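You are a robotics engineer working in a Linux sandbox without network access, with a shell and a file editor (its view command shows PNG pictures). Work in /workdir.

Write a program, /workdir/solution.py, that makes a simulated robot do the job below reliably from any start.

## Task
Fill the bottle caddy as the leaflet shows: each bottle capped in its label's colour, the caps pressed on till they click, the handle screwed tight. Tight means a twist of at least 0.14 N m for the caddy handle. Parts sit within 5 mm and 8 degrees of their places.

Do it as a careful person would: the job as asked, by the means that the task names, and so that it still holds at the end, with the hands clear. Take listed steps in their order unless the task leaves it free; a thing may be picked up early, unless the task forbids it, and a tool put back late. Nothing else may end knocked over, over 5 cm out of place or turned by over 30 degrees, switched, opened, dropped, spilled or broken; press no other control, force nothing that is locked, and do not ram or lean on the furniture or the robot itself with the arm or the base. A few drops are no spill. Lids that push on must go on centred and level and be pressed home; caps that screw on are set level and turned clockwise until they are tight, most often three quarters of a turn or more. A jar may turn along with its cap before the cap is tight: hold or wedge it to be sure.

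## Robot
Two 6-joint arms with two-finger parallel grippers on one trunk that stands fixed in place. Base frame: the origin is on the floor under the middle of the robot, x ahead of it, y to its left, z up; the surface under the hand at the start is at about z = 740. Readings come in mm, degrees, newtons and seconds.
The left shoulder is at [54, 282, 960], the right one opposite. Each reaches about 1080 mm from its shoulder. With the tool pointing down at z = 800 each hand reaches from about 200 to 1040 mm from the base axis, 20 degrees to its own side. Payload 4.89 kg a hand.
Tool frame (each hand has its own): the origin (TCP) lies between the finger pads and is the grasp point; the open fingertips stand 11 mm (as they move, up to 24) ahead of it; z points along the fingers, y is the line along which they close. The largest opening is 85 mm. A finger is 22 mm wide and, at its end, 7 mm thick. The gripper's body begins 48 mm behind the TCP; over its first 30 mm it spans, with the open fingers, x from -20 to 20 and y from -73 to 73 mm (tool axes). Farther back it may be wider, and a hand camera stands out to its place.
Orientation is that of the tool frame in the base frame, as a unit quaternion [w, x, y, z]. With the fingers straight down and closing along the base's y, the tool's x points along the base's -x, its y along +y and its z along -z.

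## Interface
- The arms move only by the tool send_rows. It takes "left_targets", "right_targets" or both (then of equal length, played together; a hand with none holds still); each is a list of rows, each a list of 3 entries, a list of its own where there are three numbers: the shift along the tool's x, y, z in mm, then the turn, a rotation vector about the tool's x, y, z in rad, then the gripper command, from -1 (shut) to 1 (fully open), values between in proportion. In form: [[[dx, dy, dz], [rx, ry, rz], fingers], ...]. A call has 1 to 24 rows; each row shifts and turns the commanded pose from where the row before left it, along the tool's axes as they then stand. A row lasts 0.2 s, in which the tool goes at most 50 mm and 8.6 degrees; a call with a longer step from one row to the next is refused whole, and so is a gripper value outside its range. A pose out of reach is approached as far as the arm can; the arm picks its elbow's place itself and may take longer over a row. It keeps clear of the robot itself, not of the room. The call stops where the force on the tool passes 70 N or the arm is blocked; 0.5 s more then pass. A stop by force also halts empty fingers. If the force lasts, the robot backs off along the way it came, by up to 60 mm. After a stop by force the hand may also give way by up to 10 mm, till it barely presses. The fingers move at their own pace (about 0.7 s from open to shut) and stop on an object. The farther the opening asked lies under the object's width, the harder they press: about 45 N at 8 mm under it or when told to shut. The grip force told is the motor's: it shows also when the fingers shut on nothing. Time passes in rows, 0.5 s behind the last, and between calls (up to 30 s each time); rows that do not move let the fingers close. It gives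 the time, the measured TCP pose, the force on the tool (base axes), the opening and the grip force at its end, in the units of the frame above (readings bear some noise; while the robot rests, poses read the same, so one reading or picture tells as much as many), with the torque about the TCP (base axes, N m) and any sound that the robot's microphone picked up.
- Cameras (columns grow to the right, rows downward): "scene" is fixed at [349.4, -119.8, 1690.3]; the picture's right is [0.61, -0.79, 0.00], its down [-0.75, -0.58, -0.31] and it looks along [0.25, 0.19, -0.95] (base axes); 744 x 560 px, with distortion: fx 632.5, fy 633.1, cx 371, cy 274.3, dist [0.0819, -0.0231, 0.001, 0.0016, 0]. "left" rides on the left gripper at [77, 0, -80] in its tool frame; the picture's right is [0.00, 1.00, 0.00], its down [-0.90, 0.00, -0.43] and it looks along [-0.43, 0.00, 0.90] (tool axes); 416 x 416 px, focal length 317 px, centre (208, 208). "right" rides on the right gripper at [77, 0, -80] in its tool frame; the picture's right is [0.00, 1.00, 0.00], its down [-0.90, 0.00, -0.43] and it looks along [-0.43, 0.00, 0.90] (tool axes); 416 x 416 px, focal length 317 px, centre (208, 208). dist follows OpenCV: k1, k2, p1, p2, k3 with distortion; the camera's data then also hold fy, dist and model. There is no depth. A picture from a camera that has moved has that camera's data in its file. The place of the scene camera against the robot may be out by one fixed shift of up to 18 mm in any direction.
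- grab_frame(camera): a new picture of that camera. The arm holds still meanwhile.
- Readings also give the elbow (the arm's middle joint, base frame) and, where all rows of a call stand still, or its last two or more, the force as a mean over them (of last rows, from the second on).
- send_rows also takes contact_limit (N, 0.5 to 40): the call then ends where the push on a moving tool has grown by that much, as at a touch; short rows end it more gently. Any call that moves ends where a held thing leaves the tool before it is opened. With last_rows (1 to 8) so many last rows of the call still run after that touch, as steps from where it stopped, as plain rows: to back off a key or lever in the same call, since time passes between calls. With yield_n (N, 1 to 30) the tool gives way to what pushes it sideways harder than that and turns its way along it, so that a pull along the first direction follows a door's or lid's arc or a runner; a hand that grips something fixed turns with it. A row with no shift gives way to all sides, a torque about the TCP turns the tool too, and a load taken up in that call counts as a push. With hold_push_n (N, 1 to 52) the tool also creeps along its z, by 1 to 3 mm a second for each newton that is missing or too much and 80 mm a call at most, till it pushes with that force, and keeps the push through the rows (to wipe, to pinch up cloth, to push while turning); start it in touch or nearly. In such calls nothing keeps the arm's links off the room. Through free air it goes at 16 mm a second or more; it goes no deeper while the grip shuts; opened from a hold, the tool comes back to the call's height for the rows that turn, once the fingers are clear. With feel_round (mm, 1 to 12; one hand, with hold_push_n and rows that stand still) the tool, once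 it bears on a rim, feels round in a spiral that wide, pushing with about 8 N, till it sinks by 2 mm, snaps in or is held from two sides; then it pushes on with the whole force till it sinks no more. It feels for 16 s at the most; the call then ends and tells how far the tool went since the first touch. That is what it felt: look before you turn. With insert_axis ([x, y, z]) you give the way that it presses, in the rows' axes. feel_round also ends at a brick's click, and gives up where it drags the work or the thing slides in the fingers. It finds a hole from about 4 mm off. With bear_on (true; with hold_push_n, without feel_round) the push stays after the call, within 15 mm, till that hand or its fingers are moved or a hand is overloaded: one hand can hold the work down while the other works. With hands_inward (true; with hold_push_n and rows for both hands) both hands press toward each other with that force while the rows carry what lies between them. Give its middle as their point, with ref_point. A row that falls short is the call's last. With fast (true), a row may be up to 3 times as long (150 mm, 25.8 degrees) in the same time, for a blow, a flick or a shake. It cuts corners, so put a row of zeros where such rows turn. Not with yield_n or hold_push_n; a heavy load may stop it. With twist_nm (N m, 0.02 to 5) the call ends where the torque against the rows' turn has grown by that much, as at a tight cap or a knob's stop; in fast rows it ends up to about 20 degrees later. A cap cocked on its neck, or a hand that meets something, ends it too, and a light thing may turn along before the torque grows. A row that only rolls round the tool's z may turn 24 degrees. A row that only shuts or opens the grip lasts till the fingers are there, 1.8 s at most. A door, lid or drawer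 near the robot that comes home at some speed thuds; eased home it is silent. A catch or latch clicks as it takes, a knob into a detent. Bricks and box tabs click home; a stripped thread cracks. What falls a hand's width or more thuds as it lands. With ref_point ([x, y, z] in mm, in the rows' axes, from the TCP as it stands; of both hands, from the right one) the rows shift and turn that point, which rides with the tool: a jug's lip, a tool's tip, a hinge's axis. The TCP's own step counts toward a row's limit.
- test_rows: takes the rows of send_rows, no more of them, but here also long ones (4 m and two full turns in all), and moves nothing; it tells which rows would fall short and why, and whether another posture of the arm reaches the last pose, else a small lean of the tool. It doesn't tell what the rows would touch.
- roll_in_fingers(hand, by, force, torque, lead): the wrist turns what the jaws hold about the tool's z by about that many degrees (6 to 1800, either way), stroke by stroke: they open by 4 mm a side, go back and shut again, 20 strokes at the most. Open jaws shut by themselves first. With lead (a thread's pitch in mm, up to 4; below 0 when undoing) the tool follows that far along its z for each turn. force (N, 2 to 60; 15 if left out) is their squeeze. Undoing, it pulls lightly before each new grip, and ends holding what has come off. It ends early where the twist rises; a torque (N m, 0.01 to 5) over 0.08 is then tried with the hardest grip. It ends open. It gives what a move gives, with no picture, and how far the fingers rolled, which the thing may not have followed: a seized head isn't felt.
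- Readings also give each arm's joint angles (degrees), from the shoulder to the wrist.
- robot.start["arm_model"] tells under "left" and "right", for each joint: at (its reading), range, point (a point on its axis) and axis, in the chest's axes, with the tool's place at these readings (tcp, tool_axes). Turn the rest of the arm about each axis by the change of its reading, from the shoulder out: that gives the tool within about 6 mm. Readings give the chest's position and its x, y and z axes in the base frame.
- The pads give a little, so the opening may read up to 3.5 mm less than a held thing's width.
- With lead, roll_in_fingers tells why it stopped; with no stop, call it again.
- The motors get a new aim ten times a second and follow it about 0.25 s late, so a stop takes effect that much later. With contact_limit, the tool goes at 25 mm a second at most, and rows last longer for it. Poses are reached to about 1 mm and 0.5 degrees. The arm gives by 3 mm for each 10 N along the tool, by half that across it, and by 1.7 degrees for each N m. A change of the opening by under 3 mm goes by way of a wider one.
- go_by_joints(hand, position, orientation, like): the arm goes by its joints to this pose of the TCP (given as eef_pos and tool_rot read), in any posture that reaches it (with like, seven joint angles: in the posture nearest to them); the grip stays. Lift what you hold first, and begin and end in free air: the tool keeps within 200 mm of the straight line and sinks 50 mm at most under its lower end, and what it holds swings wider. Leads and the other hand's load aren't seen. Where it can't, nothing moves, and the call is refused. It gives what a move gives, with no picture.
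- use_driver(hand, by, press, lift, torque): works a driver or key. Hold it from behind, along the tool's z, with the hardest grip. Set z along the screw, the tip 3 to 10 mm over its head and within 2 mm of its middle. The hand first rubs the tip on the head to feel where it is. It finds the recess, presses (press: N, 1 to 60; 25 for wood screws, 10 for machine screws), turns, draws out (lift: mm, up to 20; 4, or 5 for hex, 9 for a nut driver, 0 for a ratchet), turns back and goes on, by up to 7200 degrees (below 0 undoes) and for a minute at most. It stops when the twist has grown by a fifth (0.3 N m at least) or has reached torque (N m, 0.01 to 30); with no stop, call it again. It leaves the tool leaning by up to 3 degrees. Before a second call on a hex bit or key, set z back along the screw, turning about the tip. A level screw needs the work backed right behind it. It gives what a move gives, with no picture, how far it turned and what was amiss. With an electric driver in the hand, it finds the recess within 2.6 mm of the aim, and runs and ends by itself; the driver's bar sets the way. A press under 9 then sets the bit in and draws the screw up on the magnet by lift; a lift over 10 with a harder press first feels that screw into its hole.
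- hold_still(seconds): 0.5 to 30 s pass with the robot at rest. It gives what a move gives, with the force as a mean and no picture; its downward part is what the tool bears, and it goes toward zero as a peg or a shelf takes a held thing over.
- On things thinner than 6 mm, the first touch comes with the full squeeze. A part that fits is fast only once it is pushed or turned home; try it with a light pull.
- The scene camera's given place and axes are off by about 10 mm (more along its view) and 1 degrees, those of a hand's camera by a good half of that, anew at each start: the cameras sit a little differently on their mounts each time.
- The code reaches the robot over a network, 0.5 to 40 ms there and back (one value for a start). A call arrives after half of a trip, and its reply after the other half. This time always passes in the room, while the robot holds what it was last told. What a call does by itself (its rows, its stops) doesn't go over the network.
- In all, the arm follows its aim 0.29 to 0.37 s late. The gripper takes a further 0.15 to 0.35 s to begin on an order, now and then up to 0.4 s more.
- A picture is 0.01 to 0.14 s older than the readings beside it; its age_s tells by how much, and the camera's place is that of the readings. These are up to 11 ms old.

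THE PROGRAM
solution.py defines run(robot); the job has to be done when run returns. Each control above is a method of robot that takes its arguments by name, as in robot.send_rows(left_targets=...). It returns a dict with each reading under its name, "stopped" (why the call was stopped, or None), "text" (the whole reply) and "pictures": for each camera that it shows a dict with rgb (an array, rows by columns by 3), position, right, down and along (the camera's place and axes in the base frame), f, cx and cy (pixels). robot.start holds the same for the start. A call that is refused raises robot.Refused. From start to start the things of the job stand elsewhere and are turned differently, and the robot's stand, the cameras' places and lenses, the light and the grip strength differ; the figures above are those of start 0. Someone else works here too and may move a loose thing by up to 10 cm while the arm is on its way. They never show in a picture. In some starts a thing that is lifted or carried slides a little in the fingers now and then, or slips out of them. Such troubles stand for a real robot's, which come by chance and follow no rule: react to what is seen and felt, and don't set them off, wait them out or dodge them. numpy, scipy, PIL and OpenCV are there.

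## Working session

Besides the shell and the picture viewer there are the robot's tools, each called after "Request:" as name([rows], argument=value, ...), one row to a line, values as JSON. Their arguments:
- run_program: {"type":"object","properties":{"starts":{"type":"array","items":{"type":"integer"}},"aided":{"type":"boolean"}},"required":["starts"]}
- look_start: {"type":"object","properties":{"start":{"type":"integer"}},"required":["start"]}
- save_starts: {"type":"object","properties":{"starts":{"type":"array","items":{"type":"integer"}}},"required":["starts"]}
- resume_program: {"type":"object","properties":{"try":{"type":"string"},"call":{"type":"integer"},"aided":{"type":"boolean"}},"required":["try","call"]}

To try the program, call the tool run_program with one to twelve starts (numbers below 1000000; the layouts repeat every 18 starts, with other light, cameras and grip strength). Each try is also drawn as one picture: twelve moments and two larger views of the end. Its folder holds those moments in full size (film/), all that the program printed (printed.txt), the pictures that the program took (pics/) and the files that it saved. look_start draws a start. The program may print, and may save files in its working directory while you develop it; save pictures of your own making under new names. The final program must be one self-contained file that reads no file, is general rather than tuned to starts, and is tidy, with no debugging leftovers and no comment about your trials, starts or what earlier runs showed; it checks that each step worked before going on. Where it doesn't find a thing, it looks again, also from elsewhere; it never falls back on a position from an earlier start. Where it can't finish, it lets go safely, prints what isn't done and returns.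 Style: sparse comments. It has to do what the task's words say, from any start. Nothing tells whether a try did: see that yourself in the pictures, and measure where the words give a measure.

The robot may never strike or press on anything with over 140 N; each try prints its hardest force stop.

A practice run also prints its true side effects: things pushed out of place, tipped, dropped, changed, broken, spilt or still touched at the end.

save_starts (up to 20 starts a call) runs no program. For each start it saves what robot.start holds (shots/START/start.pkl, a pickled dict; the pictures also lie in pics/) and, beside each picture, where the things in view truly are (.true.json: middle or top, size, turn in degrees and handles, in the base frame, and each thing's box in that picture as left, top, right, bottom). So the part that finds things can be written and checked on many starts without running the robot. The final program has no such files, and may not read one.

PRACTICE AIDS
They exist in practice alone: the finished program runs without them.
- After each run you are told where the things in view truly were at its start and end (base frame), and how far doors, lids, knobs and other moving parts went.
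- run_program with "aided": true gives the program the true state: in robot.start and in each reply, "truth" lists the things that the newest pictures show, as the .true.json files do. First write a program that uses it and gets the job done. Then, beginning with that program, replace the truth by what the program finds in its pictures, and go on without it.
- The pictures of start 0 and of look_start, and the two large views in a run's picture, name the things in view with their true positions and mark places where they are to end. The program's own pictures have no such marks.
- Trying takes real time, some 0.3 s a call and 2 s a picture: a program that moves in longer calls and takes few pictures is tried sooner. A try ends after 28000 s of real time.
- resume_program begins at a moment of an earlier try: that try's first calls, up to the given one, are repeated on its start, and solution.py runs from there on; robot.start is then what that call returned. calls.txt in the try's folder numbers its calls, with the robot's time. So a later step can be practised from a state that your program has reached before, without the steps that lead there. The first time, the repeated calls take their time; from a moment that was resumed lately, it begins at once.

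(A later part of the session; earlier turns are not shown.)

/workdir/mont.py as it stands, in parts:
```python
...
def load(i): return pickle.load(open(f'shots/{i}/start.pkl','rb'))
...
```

```bash
cd /workdir; python3 - <<'E'
import pickle
for i in range(18):
    s=pickle.load(open(f'shots/{i}/start.pkl','rb'))
    print(i,[(c,p['f'],p['cx'],p['cy'],p['rgb'].shape[:2],p.get('model'),None if p.get('dist') is None else list(p['dist'].round(2))) for c,p in s['pictures'].items() if c!='scene'], s['pictures']['scene'].get('model'), s['pictures']['scene']['rgb'].shape, s['pictures']['scene']['f'])
E
cat > solution.py <<'E'
import numpy as np, pickle, time
from scipy.spatial.transform import Rotation as Rot

def quat(q): return Rot.from_quat([q[1],q[2],q[3],q[0]])
DOWN=quat([0,0,1,0])
def yawed(a, tilt=0): return Rot.from_euler('z',a,degrees=True)*DOWN*Rot.from_euler('y',tilt,degrees=True)

def run(robot):
    st={'r':robot.start}
    print([m for m in dir(robot) if not m.startswith('_')])
    def move(h,p,R,g=1,**kw):
        r=st['r']; p0=np.array(r[h+'_eef_pos']); R0=quat(r[h+'_tool_rot'])
        p=np.array(p,float); rv=(R0.inv()*R).as_rotvec()
        n=int(max(1,np.ceil(np.linalg.norm(p-p0)/45),np.ceil(np.degrees(np.linalg.norm(rv))/8)))
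        rows=[]
        for i in range(n):
            Ri=R0*Rot.from_rotvec(rv*i/n)
            rows.append([list(Ri.inv().apply((p-p0)/n)),list(rv/n),g])
        while rows:
            t=time.time()
            r=robot.send_rows(**{h+'_targets':rows[:24]},**kw); rows=rows[24:]
            print('dt',round(time.time()-t,2),'pics',list(r.get('pictures',{})))
        st['r']=r
        print('want',p,'got',r[h+'_eef_pos'],'ang',np.degrees((quat(r[h+'_tool_rot']).inv()*R).as_rotvec()).round(2),r['stopped'],r['clock'])
        return r
    shots=[]
    def grab(c):
        t=time.time()
        r=robot.grab_frame(camera=c)
        print('grab dt',round(time.time()-t,2))
        shots.append(r); return r
    r=move('left',[520,120,1000],yawed(0)); print(r['text']); print(r.keys())
    r=grab('left'); print(r['text']); print(r.keys()); print(r.get('truth'))
    move('left',[680,0,950],yawed(0)); grab('left')
    move('left',[680,0,880],yawed(0)); grab('left')
    move('left',[680,0,950],yawed(0))
    move('left',[634,174,950],yawed(0)); grab('left')
    move('left',[634,174,900],yawed(0)); grab('left')
    move('left',[634,174,1000],yawed(0))
    move('left',[400,300,1000],yawed(0))
    move('right',[450,-280,1000],yawed(0)); grab('right')
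    move('right',[450,-280,930],yawed(0)); grab('right')
    move('right',[350,-280,930],yawed(0,0)); grab('right')
    grab('scene')
    print(robot.test_rows(right_targets=[[[0,0,-10],[0,0,0],1],[[-900,0,0],[0,0,0],1]]))
    print(robot.hold_still(seconds=0.5)['text'])
    pickle.dump(shots,open('shots.pkl','wb'))
E
```

```text
0 [('right', 316.6, 208.0, 208.0, (416, 416), None, None), ('left', 316.6, 208.0, 208.0, (416, 416), None, None)] radial (560, 744, 3) 632.5
1 [('right', 316.6, 208.0, 208.0, (416, 416), None, None), ('left', 316.6, 208.0, 208.0, (416, 416), None, None)] radial (560, 744, 3) 520.6
2 [('right', 316.6, 208.0, 208.0, (416, 416), None, None), ('left', 316.6, 208.0, 208.0, (416, 416), None, None)] radial (560, 744, 3) 746.7
3 [('right', 316.6, 208.0, 208.0, (416, 416), None, None), ('left', 316.6, 208.0, 208.0, (416, 416), None, None)] radial (560, 744, 3) 746.7
4 [('right', 316.6, 208.0, 208.0, (416, 416), None, None), ('left', 316.6, 208.0, 208.0, (416, 416), None, None)] radial (560, 744, 3) 694.2
5 [('right', 316.6, 208.0, 208.0, (416, 416), None, None), ('left', 316.6, 208.0, 208.0, (416, 416), None, None)] radial (560, 744, 3) 624.4
6 [('right', 316.6, 208.0, 208.0, (416, 416), None, None), ('left', 316.6, 208.0, 208.0, (416, 416), None, None)] radial (560, 744, 3) 746.7
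7 [('right', 316.6, 208.0, 208.0, (416, 416), None, None), ('left', 316.6, 208.0, 208.0, (416, 416), None, None)] radial (560, 744, 3) 620.2
8 [('right', 316.6, 208.0, 208.0, (416, 416), None, None), ('left', 316.6, 208.0, 208.0, (416, 416), None, None)] radial (560, 744, 3) 527.0
9 [('right', 316.6, 208.0, 208.0, (416, 416), None, None), ('left', 316.6, 208.0, 208.0, (416, 416), None, None)] radial (560, 744, 3) 494.3
10 [('right', 316.6, 208.0, 208.0, (416, 416), None, None), ('left', 316.6, 208.0, 208.0, (416, 416), None, None)] radial (560, 744, 3) 655.1
11 [('right', 316.6, 208.0, 208.0, (416, 416), None, None), ('left', 316.6, 208.0, 208.0, (416, 416), None, None)] radial (560, 744, 3) 481.1
12 [('right', 316.6, 208.0, 208.0, (416, 416), None, None), ('left', 316.6, 208.0, 208.0, (416, 416), None, None)] radial (560, 744, 3) 524.9
13 [('right', 316.6, 208.0, 208.0, (416, 416), None, None), ('left', 316.6, 208.0, 208.0, (416, 416), None, None)] radial (560, 744, 3) 591.1
14 [('right', 316.6, 208.0, 208.0, (416, 416), None, None), ('left', 316.6, 208.0, 208.0, (416, 416), None, None)] radial (560, 744, 3) 571.1
15 [('right', 316.6, 208.0, 208.0, (416, 416), None, None), ('left', 316.6, 208.0, 208.0, (416, 416), None, None)] radial (560, 744, 3) 620.1
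16 [('right', 316.6, 208.0, 208.0, (416, 416), None, None), ('left', 316.6, 208.0, 208.0, (416, 416), None, None)] radial (560, 744, 3) 546.3
17 [('right', 316.6, 208.0, 208.0, (416, 416), None, None), ('left', 316.6, 208.0, 208.0, (416, 416), None, None)] radial (560, 744, 3) 601.5
```

Request:
run_program(starts=[0], aided=true)

```text
start 0: the program ran to its end; ended at 16 s after 22 calls; force stops 0; side effects: none; picture: runs/003_start0/film.png
truly, at the start (base frame, mm): bottle caddy middle [680.0, -6.0, 775.0], turned -93.0 degrees; small vinegar bottle middle [634.0, 174.0, 801.0], turned 166.0 degrees; small vinegar bottle middle [700.0, -313.0, 801.0], turned 92.0 degrees; small soy sauce bottle middle [605.0, -210.0, 801.0], turned 110.0 degrees; small soy sauce bottle middle [589.0, 278.0, 801.0], turned -104.0 degrees; small fish sauce bottle middle [669.0, 259.0, 801.0], turned 99.0 degrees; small fish sauce bottle middle [391.0, -52.0, 801.0], turned 166.0 degrees; small cooking oil bottle middle [408.0, 55.0, 801.0], turned 58.0 degrees; small cooking oil bottle middle [702.0, -204.0, 801.0], turned -124.0 degrees; bottle cap middle [496.0, 283.0, 749.0], turned -119.0 degrees; bottle cap middle [529.0, -105.0, 749.0], turned 157.0 degrees; bottle cap middle [516.0, 128.0, 749.0], turned 172.0 degrees; bottle cap middle [537.0, 11.0, 749.0], turned 9.0 degrees; bottle cap middle [495.0, -163.0, 749.0], turned -73.0 degrees; bottle cap middle [558.0, 211.0, 749.0], turned 161.0 degrees; bottle cap middle [508.0, -55.0, 749.0], turned -95.0 degrees
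truly, at the end (base frame, mm): bottle caddy middle [680.0, -6.0, 775.0], turned -93.0 degrees; small vinegar bottle middle [634.0, 174.0, 801.0], turned 166.0 degrees; small vinegar bottle middle [700.0, -313.0, 801.0], turned 92.0 degrees; small soy sauce bottle middle [605.0, -210.0, 801.0], turned 110.0 degrees; small soy sauce bottle middle [589.0, 278.0, 801.0], turned -104.0 degrees; small fish sauce bottle middle [669.0, 259.0, 801.0], turned 99.0 degrees; small fish sauce bottle middle [391.0, -52.0, 801.0], turned 166.0 degrees; small cooking oil bottle middle [408.0, 55.0, 801.0], turned 58.0 degrees; small cooking oil bottle middle [702.0, -204.0, 801.0], turned -124.0 degrees; bottle cap middle [496.0, 283.0, 749.0], turned -119.0 degrees; bottle cap middle [529.0, -105.0, 749.0], turned 157.0 degrees; bottle cap middle [516.0, 128.0, 749.0], turned 172.0 degrees; bottle cap middle [537.0, 11.0, 749.0], turned 9.0 degrees; bottle cap middle [495.0, -163.0, 749.0], turned -73.0 degrees; bottle cap middle [558.0, 211.0, 749.0], turned 161.0 degrees; bottle cap middle [508.0, -55.0, 749.0], turned -95.0 degrees
, 'centre': [589.0, 278.0, 801.0], 'size': [42.0, 42.0, 122.0], 'yaw': -104.0, 'tilt': 0, 'foot_top_z': [740.0, 862.0]}, {'name': 'small fish sauce bottle', 'centre': [669.0, 259.0, 801.0], 'size': [42.0, 42.0, 122.0], 'yaw': 99.0, 'tilt': 0, 'foot_top_z': [740.0, 862.0]}, {'name': 'small fish sauce bottle', 'centre': [391.0, -52.0, 801.0], 'size': [42.0, 42.0, 122.0], 'yaw': 166.0, 'tilt': 0, 'foot_top_z': [740.0, 862.0]}, {'name': 'small cooking oil bottle', 'centre': [408.0, 55.0, 801.0], 'size': [42.0, 42.0, 122.0], 'yaw': 58.0, 'tilt': 0, 'foot_top_z': [740.0, 862.0]}, {'name': 'small cooking oil bottle', 'centre': [702.0, -204.0, 801.0], 'size':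 [42.0, 42.0, 122.0], 'yaw': -124.0, 'tilt': 0, 'foot_top_z': [740.0, 862.0]}, {'name': 'bottle cap', 'centre': [496.0, 283.0, 749.0], 'size': [28.0, 28.0, 18.0], 'yaw': -119.0, 'tilt': 0, 'foot_top_z': [740.0, 758.0]}, {'name': 'bottle cap', 'centre': [529.0, -105.0, 749.0], 'size': [28.0, 28.0, 18.0], 'yaw': 157.0, 'tilt': 0, 'foot_top_z': [740.0, 758.0]}, {'name': 'bottle cap', 'centre': [516.0, 128.0, 749.0], 'size': [28.0, 28.0, 18.0], 'yaw': 172.0, 'tilt': 0, 'foot_top_z': [740.0, 758.0]}, {'name': 'bottle cap', 'centre': [537.0, 11.0, 749.0], 'size': [28.0, 28.0, 18.0], 'yaw': 9.0, 'tilt': 0, 'foot_top_z': [740.0, 758.0]}, {'name': 'bottle cap', 'centre': [495.0, -163.0, 749.0], 'size': [28.0, 28.0, 18.0], 'yaw': -73.0, 'tilt': 0, 'foot_top_z': [740.0, 758.0]}, {'name': 'bottle cap', 'centre': [558.0, 211.0, 749.0], 'size': [28.0, 28.0, 18.0], 'yaw': 161.0, 'tilt': 0, 'foot_top_z': [740.0, 758.0]}, {'name': 'bottle cap', 'centre': [508.0, -55.0, 749.0], 'size': [28.0, 28.0, 18.0], 'yaw': -95.0, 'tilt': 0, 'foot_top_z': [740.0, 758.0]}], 'pictures': {}}
clock: 15.7
left_eef_pos: [401.2, 300.0, 999.9]
left_tool_rot: [0.001, 0.0, 1.0, 0.001]
left_force: [-0.6, -0.1, 0.5]
left_mean force: [-0.04, 0.07, -0.05]
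left_wrist_torque: [-0.01, 0.0, -0.01]
left_width: 85.3
left_gripper_force: 0.1
left_joint angles: [-2.4, -18.9, 0.0, 126.8, 108.0, 90.1, -2.4]
left_elbow: [-76.9, 407.6, 1364.2]
right_eef_pos: [351.1, -282.2, 930.4]
right_tool_rot: [0.001, 0.0, 1.0, 0.001]
right_force: [1.2, -0.6, -0.2]
right_mean force: [-0.16, 0.05, 0.01]
right_wrist_torque: [0.0, 0.02, -0.01]
right_width: 85.3
right_gripper_force: 0.0
right_joint angles: [0.7, -21.2, 0.0, 139.2, 118.1, 89.9, 0.7]
right_elbow: [-93.6, -412.5, 1356.8]
chest position: [-0.1, -0.2, 959.7]
chest axes: [[1.0, 0.0, 0.0], [0.0, 1.0, 0.0], [0.0, 0.0, 1.0]]
```

```bash
cd /workdir; ls runs/003_start0 runs/003_start0/pics; cut -c1-420 runs/003_start0/printed.txt | grep -v -E "^(left|right)_(elbow|joint|wrist|grip)|^chest" | head -120; cat runs/003_start0/calls.txt | cut -c1-200
```

```text
runs/003_start0:
calls.txt
film
film.png
pics
printed.txt
shots.pkl
solution.py

runs/003_start0/pics:
000_left.json
000_left.png
000_right.json
000_right.png
000_scene.json
000_scene.png
002_left.json
002_left.png
004_left.json
004_left.png
006_left.json
006_left.png
010_left.json
010_left.png
012_left.json
012_left.png
017_right.json
017_right.png
019_right.json
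019_right.png
021_right.json
021_right.png
022_scene.json
022_scene.png
['Refused', 'start']
dt 1.25 pics []
want [ 520.  120. 1000.] got [520.4, 120.4, 999.4] ang [ 0.23 -0.11  0.  ] None 1.5
clock: 1.5
left_eef_pos: [520.4, 120.4, 999.4]
left_tool_rot: [-0.001, 0.0, 1.0, 0.002]
left_force: [-0.7, -0.1, -0.6]
left_width: 85.3
right_eef_pos: [583.6, -278.7, 1102.7]
right_tool_rot: [0.0, 0.0, 1.0, 0.0]
right_force: [-0.1, -0.4, 0.3]
right_width: 85.3
left joints allow a turn about the tool's z of: [190.0, -150.0]
dict_keys(['stopped', 'text', 'clock', 'left_eef_pos', 'left_tool_rot', 'left_force', 'left_wrist_torque', 'left_width', 'left_gripper_force', 'left_joint angles', 'left_elbow', 'right_eef_pos', 'right_tool_rot', 'right_force', 'right_wrist_torque', 'right_width', 'right_gripper_force', 'right_joint angles', 'right_elbow', "left joints allow a turn about the tool's z of", 'chest position', 'chest axes', 'truth', 'pic
grab dt 1.02
taken
dict_keys(['stopped', 'text', 'taken', 'truth', 'pictures'])
[{'name': 'bottle caddy', 'centre': [680.0, -6.0, 775.0], 'size': [268.0, 152.0, 71.0], 'yaw': -93.0, 'tilt': 0, 'foot_top_z': [740.0, 811.0]}, {'name': 'small vinegar bottle', 'centre': [634.0, 174.0, 801.0], 'size': [42.0, 42.0, 122.0], 'yaw': 166.0, 'tilt': 0, 'foot_top_z': [740.0, 862.0]}, {'name': 'small vinegar bottle', 'centre': [700.0, -313.0, 801.0], 'size': [42.0, 42.0, 122.0], 'yaw': 92.0, 'tilt': 0, 'foot
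dt 1.25 pics []
want [680.   0. 950.] got [677.5, 0.2, 951.3] ang [ 0.11 -0.23  0.  ] None 3.1
grab dt 0.95
dt 0.93 pics []
want [680.   0. 880.] got [681.5, -0.9, 879.5] ang [-0.46  0.23  0.  ] None 4.3
grab dt 0.74
dt 0.83 pics []
want [680.   0. 950.] got [678.8, -0.0, 950.6] ang [0.23 0.34 0.  ] None 5.3
dt 2.2 pics []
want [634. 174. 950.] got [637.0, 172.1, 949.9] ang [-0.23 -0.11  0.  ] None 6.8
grab dt 0.84
dt 0.91 pics []
want [634. 174. 900.] got [633.1, 174.5, 900.6] ang [-0.11 -0.23  0.  ] None 7.8
grab dt 0.88
dt 1.02 pics []
want [ 634.  174. 1000.] got [634.5, 175.0, 998.3] ang [ 0.11 -0.11  0.  ] None 9.1
dt 1.44 pics []
want [ 400.  300. 1000.] got [401.3, 300.0, 999.5] ang [-0.11  0.34  0.  ] None 10.8
dt 2.02 pics []
want [ 450. -280. 1000.] got [448.0, -279.2, 998.0] ang [0.   0.23 0.  ] None 12.2
grab dt 0.85
dt 0.73 pics []
want [ 450. -280.  930.] got [449.6, -279.4, 930.3] ang [ 0.   -0.34  0.  ] None 13.2
grab dt 0.82
dt 1.07 pics []
want [ 350. -280.  930.] got [350.9, -282.1, 930.6] ang [0.   0.11 0.  ] None 14.7
grab dt 0.76
grab dt 1.93
{'stopped': None, 'text': 'right hand would fall short: row 2 (row 2: joint 3 at its end (1 is at the shoulder); short by 306.0 mm and 0.0 degrees; no clear posture reaches the last pose from here)', 'right hand would fall short': 'row 2 (row 2: joint 3 at its end (1 is at the shoulder); short by 306.0 mm and 0.0 degrees; no clear posture reaches the last pose from here)', 'truth': [{'name': 'bottle caddy', 'centre':
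clock: 15.7
left_eef_pos: [401.2, 300.0, 999.9]
left_tool_rot: [0.001, 0.0, 1.0, 0.001]
left_force: [-0.6, -0.1, 0.5]
left_mean force: [-0.04, 0.07, -0.05]
left_width: 85.3
right_eef_pos: [351.1, -282.2, 930.4]
right_tool_rot: [0.001, 0.0, 1.0, 0.001]
right_force: [1.2, -0.6, -0.2]
right_mean force: [-0.16, 0.05, 0.01]
right_width: 85.3
1 1.5 s send_rows
2 1.5 s grab_frame
3 3.1 s send_rows
4 3.1 s grab_frame
5 4.3 s send_rows
6 4.3 s grab_frame
7 5.3 s send_rows
8 6.8 s send_rows
9 6.8 s grab_frame
10 7.8 s send_rows
11 7.8 s grab_frame
12 9.1 s send_rows
13 10.8 s send_rows
14 12.2 s send_rows
15 12.2 s grab_frame
16 13.2 s send_rows
17 13.2 s grab_frame
18 14.7 s send_rows
19 14.7 s grab_frame
20 14.7 s grab_frame
21 14.7 s test_rows
22 15.7 s hold_still
```

```bash
cd /workdir; python3 - <<'E'
import pickle,cv2,numpy as np
from scipy.spatial.transform import Rotation as Rot
sh=pickle.load(open('runs/003_start0/shots.pkl','rb'))
ims=[list(s['pictures'].values())[0]['rgb'] for s in sh[:8]]
ims=[cv2.resize(i,None,fx=1.5,fy=1.5,interpolation=cv2.INTER_CUBIC) for i in ims]
cv2.imwrite('v/a.png',np.vstack([np.hstack(ims[1:3]),np.hstack(ims[3:5])])[...,::-1])
cv2.imwrite('v/b.png',np.hstack(ims[6:8])[...,::-1])
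for s in sh[:8]:
    p=list(s['pictures'].values())[0]; print({k:v for k,v in p.items() if k!='rgb'})
for i in range(18):
    s=pickle.load(open(f'shots/{i}/start.pkl','rb'))
    print(i,[(np.round(s['pictures'][h]['position']-np.array(s[h+'_eef_pos']),1),s['pictures'][h]['right']) for h in('left','right')])
E
```

```text
{'position': array([ 443.5,  118.6, 1079.2]), 'right': array([-4.0e-04,  1.0e+00,  3.8e-03]), 'down': array([ 0.9033, -0.0013,  0.4291]), 'along': array([ 0.4291,  0.0036, -0.9033]), 'f': 316.6, 'cx': 208.0, 'cy': 208.0, 'age_s': 0.032}
{'position': array([ 601.2,   -1.6, 1031. ]), 'right': array([-5.0e-04,  1.0e+00,  2.4e-03]), 'down': array([ 9.038e-01, -5.000e-04,  4.279e-01]), 'along': array([ 0.4279,  0.0024, -0.9038]), 'f': 316.6, 'cx': 208.0, 'cy': 208.0, 'age_s': 0.035}
{'position': array([604.4,  -1.6, 959.1]), 'right': array([-0.001 ,  1.    , -0.0086]), 'down': array([0.9009, 0.0047, 0.434 ]), 'along': array([ 0.4341, -0.0074, -0.9008]), 'f': 316.6, 'cx': 208.0, 'cy': 208.0, 'age_s': 0.047}
{'position': array([ 560.6,  171. , 1029.9]), 'right': array([-0.001 ,  1.    , -0.0034]), 'down': array([0.9035, 0.0024, 0.4287]), 'along': array([ 0.4287, -0.0027, -0.9035]), 'f': 316.6, 'cx': 208.0, 'cy': 208.0, 'age_s': 0.034}
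{'position': array([556.4, 173. , 980.8]), 'right': array([-4.0e-04,  1.0e+00, -1.5e-03]), 'down': array([0.9041, 0.001 , 0.4275]), 'along': array([ 0.4275, -0.0012, -0.9041]), 'f': 316.6, 'cx': 208.0, 'cy': 208.0, 'age_s': 0.046}
{'position': array([ 371.3, -279.2, 1077.7]), 'right': array([-4.e-04,  1.e+00,  3.e-04]), 'down': array([9.014e-01, 2.000e-04, 4.330e-01]), 'along': array([ 4.330e-01,  4.000e-04, -9.014e-01]), 'f': 316.6, 'cx': 208.0, 'cy': 208.0, 'age_s': 0.038}
{'position': array([ 373.3, -279.5, 1010.8]), 'right': array([-6.e-04,  1.e+00, -1.e-04]), 'down': array([9.056e-01, 6.000e-04, 4.242e-01]), 'along': array([ 4.242e-01,  1.000e-04, -9.056e-01]), 'f': 316.6, 'cx': 208.0, 'cy': 208.0, 'age_s': 0.05}
{'position': array([ 274. , -282.4, 1010.2]), 'right': array([-6.e-04,  1.e+00,  7.e-04]), 'down': array([9.019e-01, 2.000e-04, 4.320e-01]), 'along': array([ 0.432 ,  0.001 , -0.9019]), 'f': 316.6, 'cx': 208.0, 'cy': 208.0, 'age_s': 0.029}
0 [(array([-76.7,  -1.4,  79.8]), array([-6.e-04,  1.e+00,  0.e+00])), (array([-76.8,  -0.3,  79.9]), array([-7.e-04,  1.e+00,  1.e-04]))]
1 [(array([-78.7,  -0.6,  79.9]), array([-1.6e-03,  1.0e+00,  6.0e-04])), (array([-77. ,  -0.1,  79.7]), array([-1.3e-03,  1.0e+00,  8.0e-04]))]
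2 [(array([-73.8,   1.2,  75.7]), array([-6.e-04,  1.e+00,  1.e-04])), (array([-76.9,   0.5,  80.1]), array([-7.e-04,  1.e+00,  4.e-04]))]
3 [(array([-75.6,   0.6,  79.9]), array([-4.e-04,  1.e+00,  5.e-04])), (array([-76.9,   0.1,  80. ]), array([-6.e-04,  1.e+00,  7.e-04]))]
4 [(array([-75.8,  -1. ,  79.6]), array([-8.e-04,  1.e+00,  8.e-04])), (array([-76.7,   0. ,  80. ]), array([-0.0017,  1.    , -0.002 ]))]
5 [(array([-76.7,   1.7,  79.7]), array([-9.0e-04,  1.0e+00,  1.1e-03])), (array([-77. ,   0.1,  79.9]), array([-0.0011,  1.    ,  0.0011]))]
6 [(array([-74.9,  -0.7,  79.7]), array([8.0e-04, 1.0e+00, 1.8e-03])), (array([-76.6,   0. ,  80.2]), array([6.e-04, 1.e+00, 2.e-03]))]
7 [(array([-78.3,  -1.1,  79.8]), array([ 1.e-04,  1.e+00, -7.e-04])), (array([-76.9,  -0.4,  80. ]), array([ 3.e-04,  1.e+00, -1.e-04]))]
8 [(array([-76.8,   1.7,  79.7]), array([-0.0012,  1.    , -0.001 ])), (array([-76.9,   0.2,  79.9]), array([-1.3e-03,  1.0e+00, -8.0e-04]))]
9 [(array([-75.3,   0.3,  79.9]), array([ 0.0017,  1.    , -0.0012])), (array([-76.8,   0.3,  79.9]), array([ 0.0019,  1.    , -0.0012]))]
10 [(array([-75.7,   0.1,  79.8]), array([-1.2e-03,  1.0e+00, -7.0e-04])), (array([-76.6,   0.1,  79.9]), array([-1.1e-03,  1.0e+00, -5.0e-04]))]
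11 [(array([-77.7,   1. ,  79.9]), array([ 2.e-04,  1.e+00, -1.e-04])), (array([-76.9,  -0.2,  80.2]), array([-3.0e-04,  1.0e+00,  1.2e-03]))]
12 [(array([-76. ,   0.6,  79.8]), array([-1.2e-03,  1.0e+00,  9.0e-04])), (array([-77. ,   0.1,  80.1]), array([-9.e-04,  1.e+00,  1.e-03]))]
13 [(array([-77.1,  -1.6,  79.9]), array([7.0e-04, 1.0e+00, 1.6e-03])), (array([-76.7,  -0.5,  79.7]), array([3.0e-04, 1.0e+00, 1.4e-03]))]
14 [(array([-77.6,   1.1,  79.9]), array([ 1.e-03,  1.e+00, -2.e-04])), (array([-77.1,   0.1,  79.9]), array([1.1e-03, 1.0e+00, 3.0e-04]))]
15 [(array([-78.2,  -0.6,  79.8]), array([-1.0e-04,  1.0e+00, -1.1e-03])), (array([-77.4,  -0.1,  80.3]), array([ 1.e-04,  1.e+00, -9.e-04]))]
16 [(array([-76.3,  -1. ,  80. ]), array([-7.e-04,  1.e+00,  6.e-04])), (array([-80.4,  -0.4,  78.2]), array([-8.e-04,  1.e+00,  9.e-04]))]
17 [(array([-78.6,  -0.4,  80.1]), array([4.e-04, 1.e+00, 1.e-04])), (array([-77.2,  -0.4,  80.1]), array([0.e+00, 1.e+00, 5.e-04]))]
```

View /workdir/v/a.png

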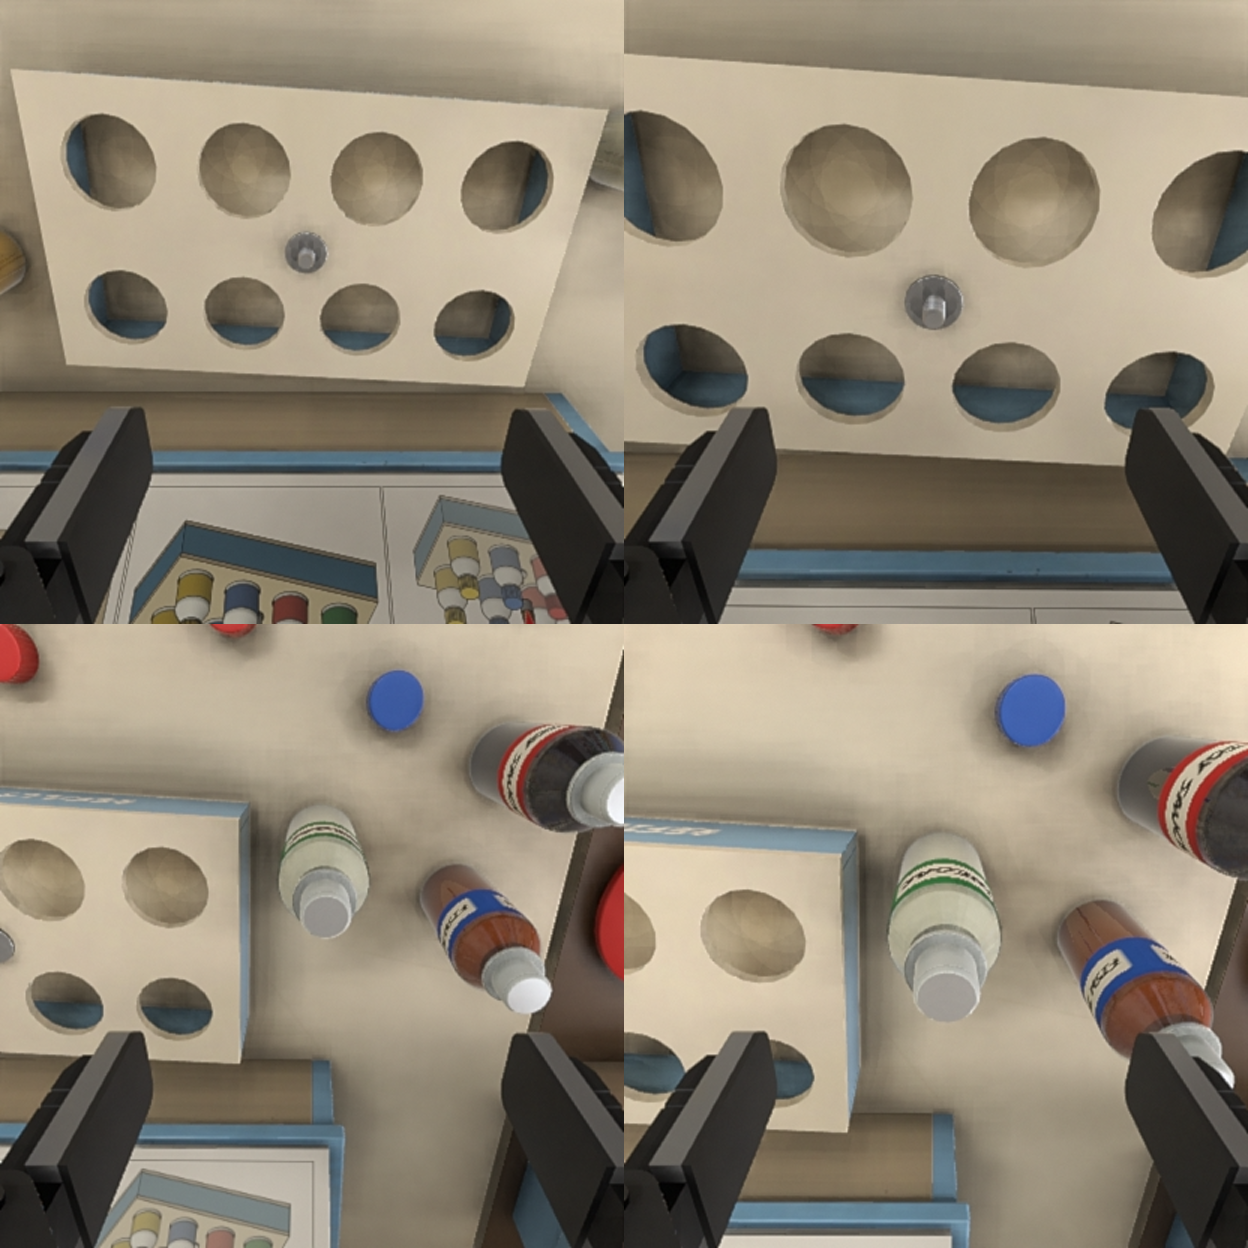

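View /workdir/v/b.png

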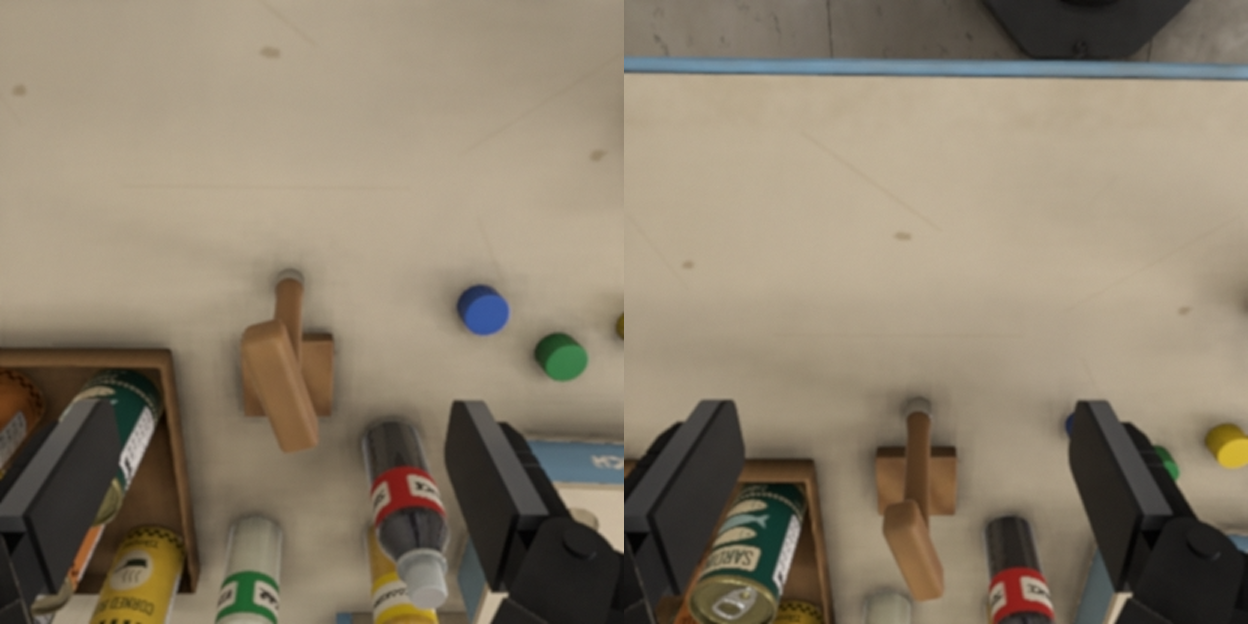

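```bash
cd /workdir; python3 -c "import torch" ; python3 -c "import numba"; python3 -c "import sklearn"; python3 -c "import matplotlib; print('mpl')"; python3 -V; cat > probe_lib.py <<'E'
import numpy as np, pickle, time
from scipy.spatial.transform import Rotation as Rot

def quat(q): return Rot.from_quat([q[1],q[2],q[3],q[0]])
DOWN=quat([0,0,1,0])
def yawed(a, tilt=0, roll=0): return Rot.from_euler('z',a,degrees=True)*DOWN*Rot.from_euler('y',tilt,degrees=True)*Rot.from_euler('x',roll,degrees=True)
class P:
    def __init__(s,robot):
        s.robot=robot; s.r=robot.start; s.shots=[]; s.log=[]
        s.cmd={h:(np.array(s.r[h+'_eef_pos']),quat(s.r[h+'_tool_rot'])) for h in('left','right')}
        s.g={'left':1,'right':1}
    def move(s,h,p,R=None,g=None,step=45,pad=0,**kw):
        p0,R0=s.cmd[h]
        if R is None: R=R0
        if g is None: g=s.g[h]
        s.g[h]=g
        p=np.array(p,float); rv=(R0.inv()*R).as_rotvec()
        n=int(max(1,np.ceil(np.linalg.norm(p-p0)/step),np.ceil(np.degrees(np.linalg.norm(rv))/8)))
        rows=[]
        for i in range(n):
            Ri=R0*Rot.from_rotvec(rv*i/n)
            rows.append([list(Ri.inv().apply((p-p0)/n)),list(rv/n),g])
        rows+=[[[0,0,0],[0,0,0],g]]*pad
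        while rows:
            r=s.robot.send_rows(**{h+'_targets':rows[:24]},**kw); rows=rows[24:]
            if r['stopped']: break
        s.r=r; s.cmd[h]=(p,R)
        print(h,'want',p.round(1),'err',(np.array(r[h+'_eef_pos'])-p).round(1),'ang',np.degrees((quat(r[h+'_tool_rot'])*R.inv()).as_rotvec()).round(2),r['stopped'],r['clock'],'F',r[h+'_force'],'w',r[h+'_width'],r[h+'_gripper_force'],r[h+'_joint angles'])
        return r
    def grip(s,h,g): return s.move(h,s.cmd[h][0],g=g)
    def grab(s,c,tag=''):
        r=s.robot.grab_frame(camera=c)
        d=dict(r['pictures'][c]); d['cam']=c; d['tag']=tag; d['read']={k:v for k,v in s.r.items() if k not in('pictures','truth','text','arm_model')}; d['truth']=r.get('truth')
        s.shots.append(d); return d
    def save(s): pickle.dump(s.shots,open('shots.pkl','wb'))
E
cat probe_lib.py > solution.py; cat >> solution.py <<'E'
def run(robot):
    p=P(robot)
    c=np.array([680,-6,0.])
    for h,o in(('left','right'),('right','left')):
        p.move(o,[400,380 if o=='left' else -380,1100],yawed(0))
        for dx,dy,z,yaw,tilt,roll in[(0,0,1000,0,0,0),(0,0,950,0,0,0),(0,0,950,60,0,0),(0,0,950,90,0,0),(0,0,950,0,0,0),(0,0,950,-60,0,0),(0,0,950,-90,0,0),(0,0,950,0,0,0),(-80,0,950,0,-25,0),(20,0,960,0,20,0),(-20,50,960,0,0,20),(-20,-50,960,0,0,-20),(0,0,900,0,0,0),(0,0,1000,0,0,0)]:
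            p.move(h,c+[dx,dy,z],yawed(yaw,tilt,roll)); p.grab(h,'cal')
        p.move(h,c+[0,0,1000],pad=4); p.grab(h,'cal')
        p.move(h,c+[1,0,1000]);p.move(h,c+[2,0,1000]);p.move(h,c+[1,0,1000]);p.move(h,c+[0,0,1000]);p.move(h,c+[0,0.5,1000]);p.move(h,c+[0,1,1000]);p.move(h,c+[0,0,1000])
    p.save()
E
```

```text
Python 3.13.15Traceback (most recent call last):
  File "<string>", line 1, in <module>
    import torch
ModuleNotFoundError: No module named 'torch'
Traceback (most recent call last):
  File "<string>", line 1, in <module>
    import numba
ModuleNotFoundError: No module named 'numba'
Traceback (most recent call last):
  File "<string>", line 1, in <module>
    import sklearn
ModuleNotFoundError: No module named 'sklearn'
Traceback (most recent call last):
  File "<string>", line 1, in <module>
    import matplotlib; print('mpl')
    ^^^^^^^^^^^^^^^^^
ModuleNotFoundError: No module named 'matplotlib'
```

Request:
run_program(starts=[0])

```text
start 0: the program ran to its end; ended at 75 s after 76 calls; force stops 0; side effects: none; picture: runs/004_start0/film.png
truly, at the start (base frame, mm): bottle caddy middle [680.0, -6.0, 775.0], turned -93.0 degrees; small vinegar bottle middle [634.0, 174.0, 801.0], turned 166.0 degrees; small vinegar bottle middle [700.0, -313.0, 801.0], turned 92.0 degrees; small soy sauce bottle middle [605.0, -210.0, 801.0], turned 110.0 degrees; small soy sauce bottle middle [589.0, 278.0, 801.0], turned -104.0 degrees; small fish sauce bottle middle [669.0, 259.0, 801.0], turned 99.0 degrees; small fish sauce bottle middle [391.0, -52.0, 801.0], turned 166.0 degrees; small cooking oil bottle middle [408.0, 55.0, 801.0], turned 58.0 degrees; small cooking oil bottle middle [702.0, -204.0, 801.0], turned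 -124.0 degrees; bottle cap middle [496.0, 283.0, 749.0], turned -119.0 degrees; bottle cap middle [529.0, -105.0, 749.0], turned 157.0 degrees; bottle cap middle [516.0, 128.0, 749.0], turned 172.0 degrees; bottle cap middle [537.0, 11.0, 749.0], turned 9.0 degrees; bottle cap middle [495.0, -163.0, 749.0], turned -73.0 degrees; bottle cap middle [558.0, 211.0, 749.0], turned 161.0 degrees; bottle cap middle [508.0, -55.0, 749.0], turned -95.0 degrees
truly, at the end (base frame, mm): bottle caddy middle [680.0, -6.0, 775.0], turned -93.0 degrees; small vinegar bottle middle [634.0, 174.0, 801.0], turned 166.0 degrees; small soy sauce bottle middle [605.0, -210.0, 801.0], turned 110.0 degrees; small soy sauce bottle middle [589.0, 278.0, 801.0], turned -104.0 degrees; small fish sauce bottle middle [669.0, 259.0, 801.0], turned 99.0 degrees; small fish sauce bottle middle [391.0, -52.0, 801.0], turned 166.0 degrees; small cooking oil bottle middle [408.0, 55.0, 801.0], turned 58.0 degrees; small cooking oil bottle middle [702.0, -204.0, 801.0], turned -124.0 degrees; bottle cap middle [496.0, 283.0, 749.0], turned -119.0 degrees; bottle cap middle [529.0, -105.0, 749.0], turned 157.0 degrees; bottle cap middle [516.0, 128.0, 749.0], turned 172.0 degrees; bottle cap middle [537.0, 11.0, 749.0], turned 9.0 degrees; bottle cap middle [495.0, -163.0, 749.0], turned -73.0 degrees; bottle cap middle [558.0, 211.0, 749.0], turned 161.0 degrees; bottle cap middle [508.0, -55.0, 749.0], turned -95.0 degrees; bottle cap middle [481.0, 16.0, 749.0], turned -61.0 degrees
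0.1, 83.6]
right want [680.  -6. 950.] err [ 0.   0.1 -1. ] ang [-0.08  0.08 -0.16] None 54.7 F [0.4, 0.3, -0.5] w 85.3 0.1 [23.4, 37.2, 0.0, 68.6, 105.7, 90.1, 113.6]
right want [680.  -6. 950.] err [ 0.7  1.1 -0.1] ang [ 0.   -0.11 -0.11] None 57.7 F [-0.9, 0.3, -0.8] w 85.3 0.0 [23.4, 37.2, 0.0, 68.6, 105.9, 90.0, 23.5]
right want [600.  -6. 950.] err [-0.2 -0.1 -1.1] ang [ 0.   -0.07  0.  ] None 59.1 F [0.5, 0.0, -0.5] w 85.3 0.1 [30.6, 23.5, 0.0, 100.5, 145.9, 102.5, 28.1]
right want [700.  -6. 960.] err [-0.7  0.5 -0.1] ang [0.02 0.04 0.11] None 60.9 F [-0.8, 0.5, 0.9] w 85.3 0.1 [20.6, 52.1, 0.0, 38.2, 71.5, 83.1, 19.4]
right want [660.  44. 960.] err [-0.2  0.1 -1.1] ang [ 0.3  -0.11  0.02] None 62.3 F [0.1, -0.1, -0.2] w 85.3 0.0 [32.8, 47.2, 0.0, 49.1, 85.4, 106.5, 34.5]
right want [660. -56. 960.] err [0.3 1.6 0.8] ang [-0.19 -0.02  0.11] None 64.1 F [0.4, -0.2, 0.4] w 85.3 0.2 [13.6, 26.9, 0.0, 87.1, 118.8, 70.7, 14.4]
right want [680.  -6. 900.] err [-0.5  0.4  0.2] ang [0.23 0.   0.11] None 66.2 F [0.1, -0.5, 0.8] w 85.3 0.0 [23.4, 39.3, 0.0, 72.6, 112.0, 89.8, 23.3]
right want [ 680.   -6. 1000.] err [ 0.6  0.8 -0.5] ang [0.11 0.   0.11] None 68.2 F [0.0, 0.1, -0.2] w 85.3 0.1 [23.4, 35.6, 0.0, 63.8, 99.4, 89.9, 23.3]
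right want [ 680.   -6. 1000.] err [ 0.6  0.8 -0.5] ang [0.23 0.   0.11] None 69.8 F [0.4, 0.1, 0.2] w 85.3 0.1 [23.4, 35.6, 0.0, 63.8, 99.4, 89.9, 23.3]
right want [ 681.   -6. 1000.] err [ 0.5 -0.1 -0.4] ang [0.23 0.   0.11] None 70.7 F [-0.5, -0.5, -1.3] w 85.3 0.1 [23.3, 35.6, 0.0, 63.8, 99.4, 89.8, 23.2]
right want [ 682.   -6. 1000.] err [ 0.2  0.5 -0.4] ang [0.11 0.   0.11] None 71.5 F [-0.8, 0.1, -0.8] w 85.3 0.1 [23.3, 35.8, 0.0, 63.5, 99.3, 89.9, 23.2]
right want [ 681.   -6. 1000.] err [ 0.5 -0.1 -0.5] ang [0.23 0.   0.11] None 72.2 F [-0.8, -0.8, 0.4] w 85.3 0.1 [23.3, 35.6, 0.0, 63.8, 99.5, 89.9, 23.2]
right want [ 680.   -6. 1000.] err [ 1.5 -0.1 -0.5] ang [0.23 0.   0.11] None 73.0 F [0.1, -0.1, 0.5] w 85.3 0.2 [23.3, 35.6, 0.0, 63.8, 99.4, 89.9, 23.2]
right want [ 680.    -5.5 1000. ] err [ 0.8  0.2 -0.5] ang [0.11 0.   0.11] None 73.8 F [-0.4, 0.0, 0.3] w 85.3 0.0 [23.4, 35.6, 0.0, 63.8, 99.5, 89.9, 23.3]
right want [ 680.   -5. 1000.] err [ 0.8 -0.4 -0.4] ang [0.23 0.   0.11] None 74.6 F [0.7, -0.5, 0.6] w 85.3 0.1 [23.4, 35.6, 0.0, 63.8, 99.4, 89.9, 23.3]
right want [ 680.   -6. 1000.] err [ 0.8  0.6 -0.4] ang [0.11 0.   0.11] None 75.4 F [0.1, -0.1, -0.4] w 85.3 0.1 [23.4, 35.6, 0.0, 63.8, 99.4, 89.9, 23.3]
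```

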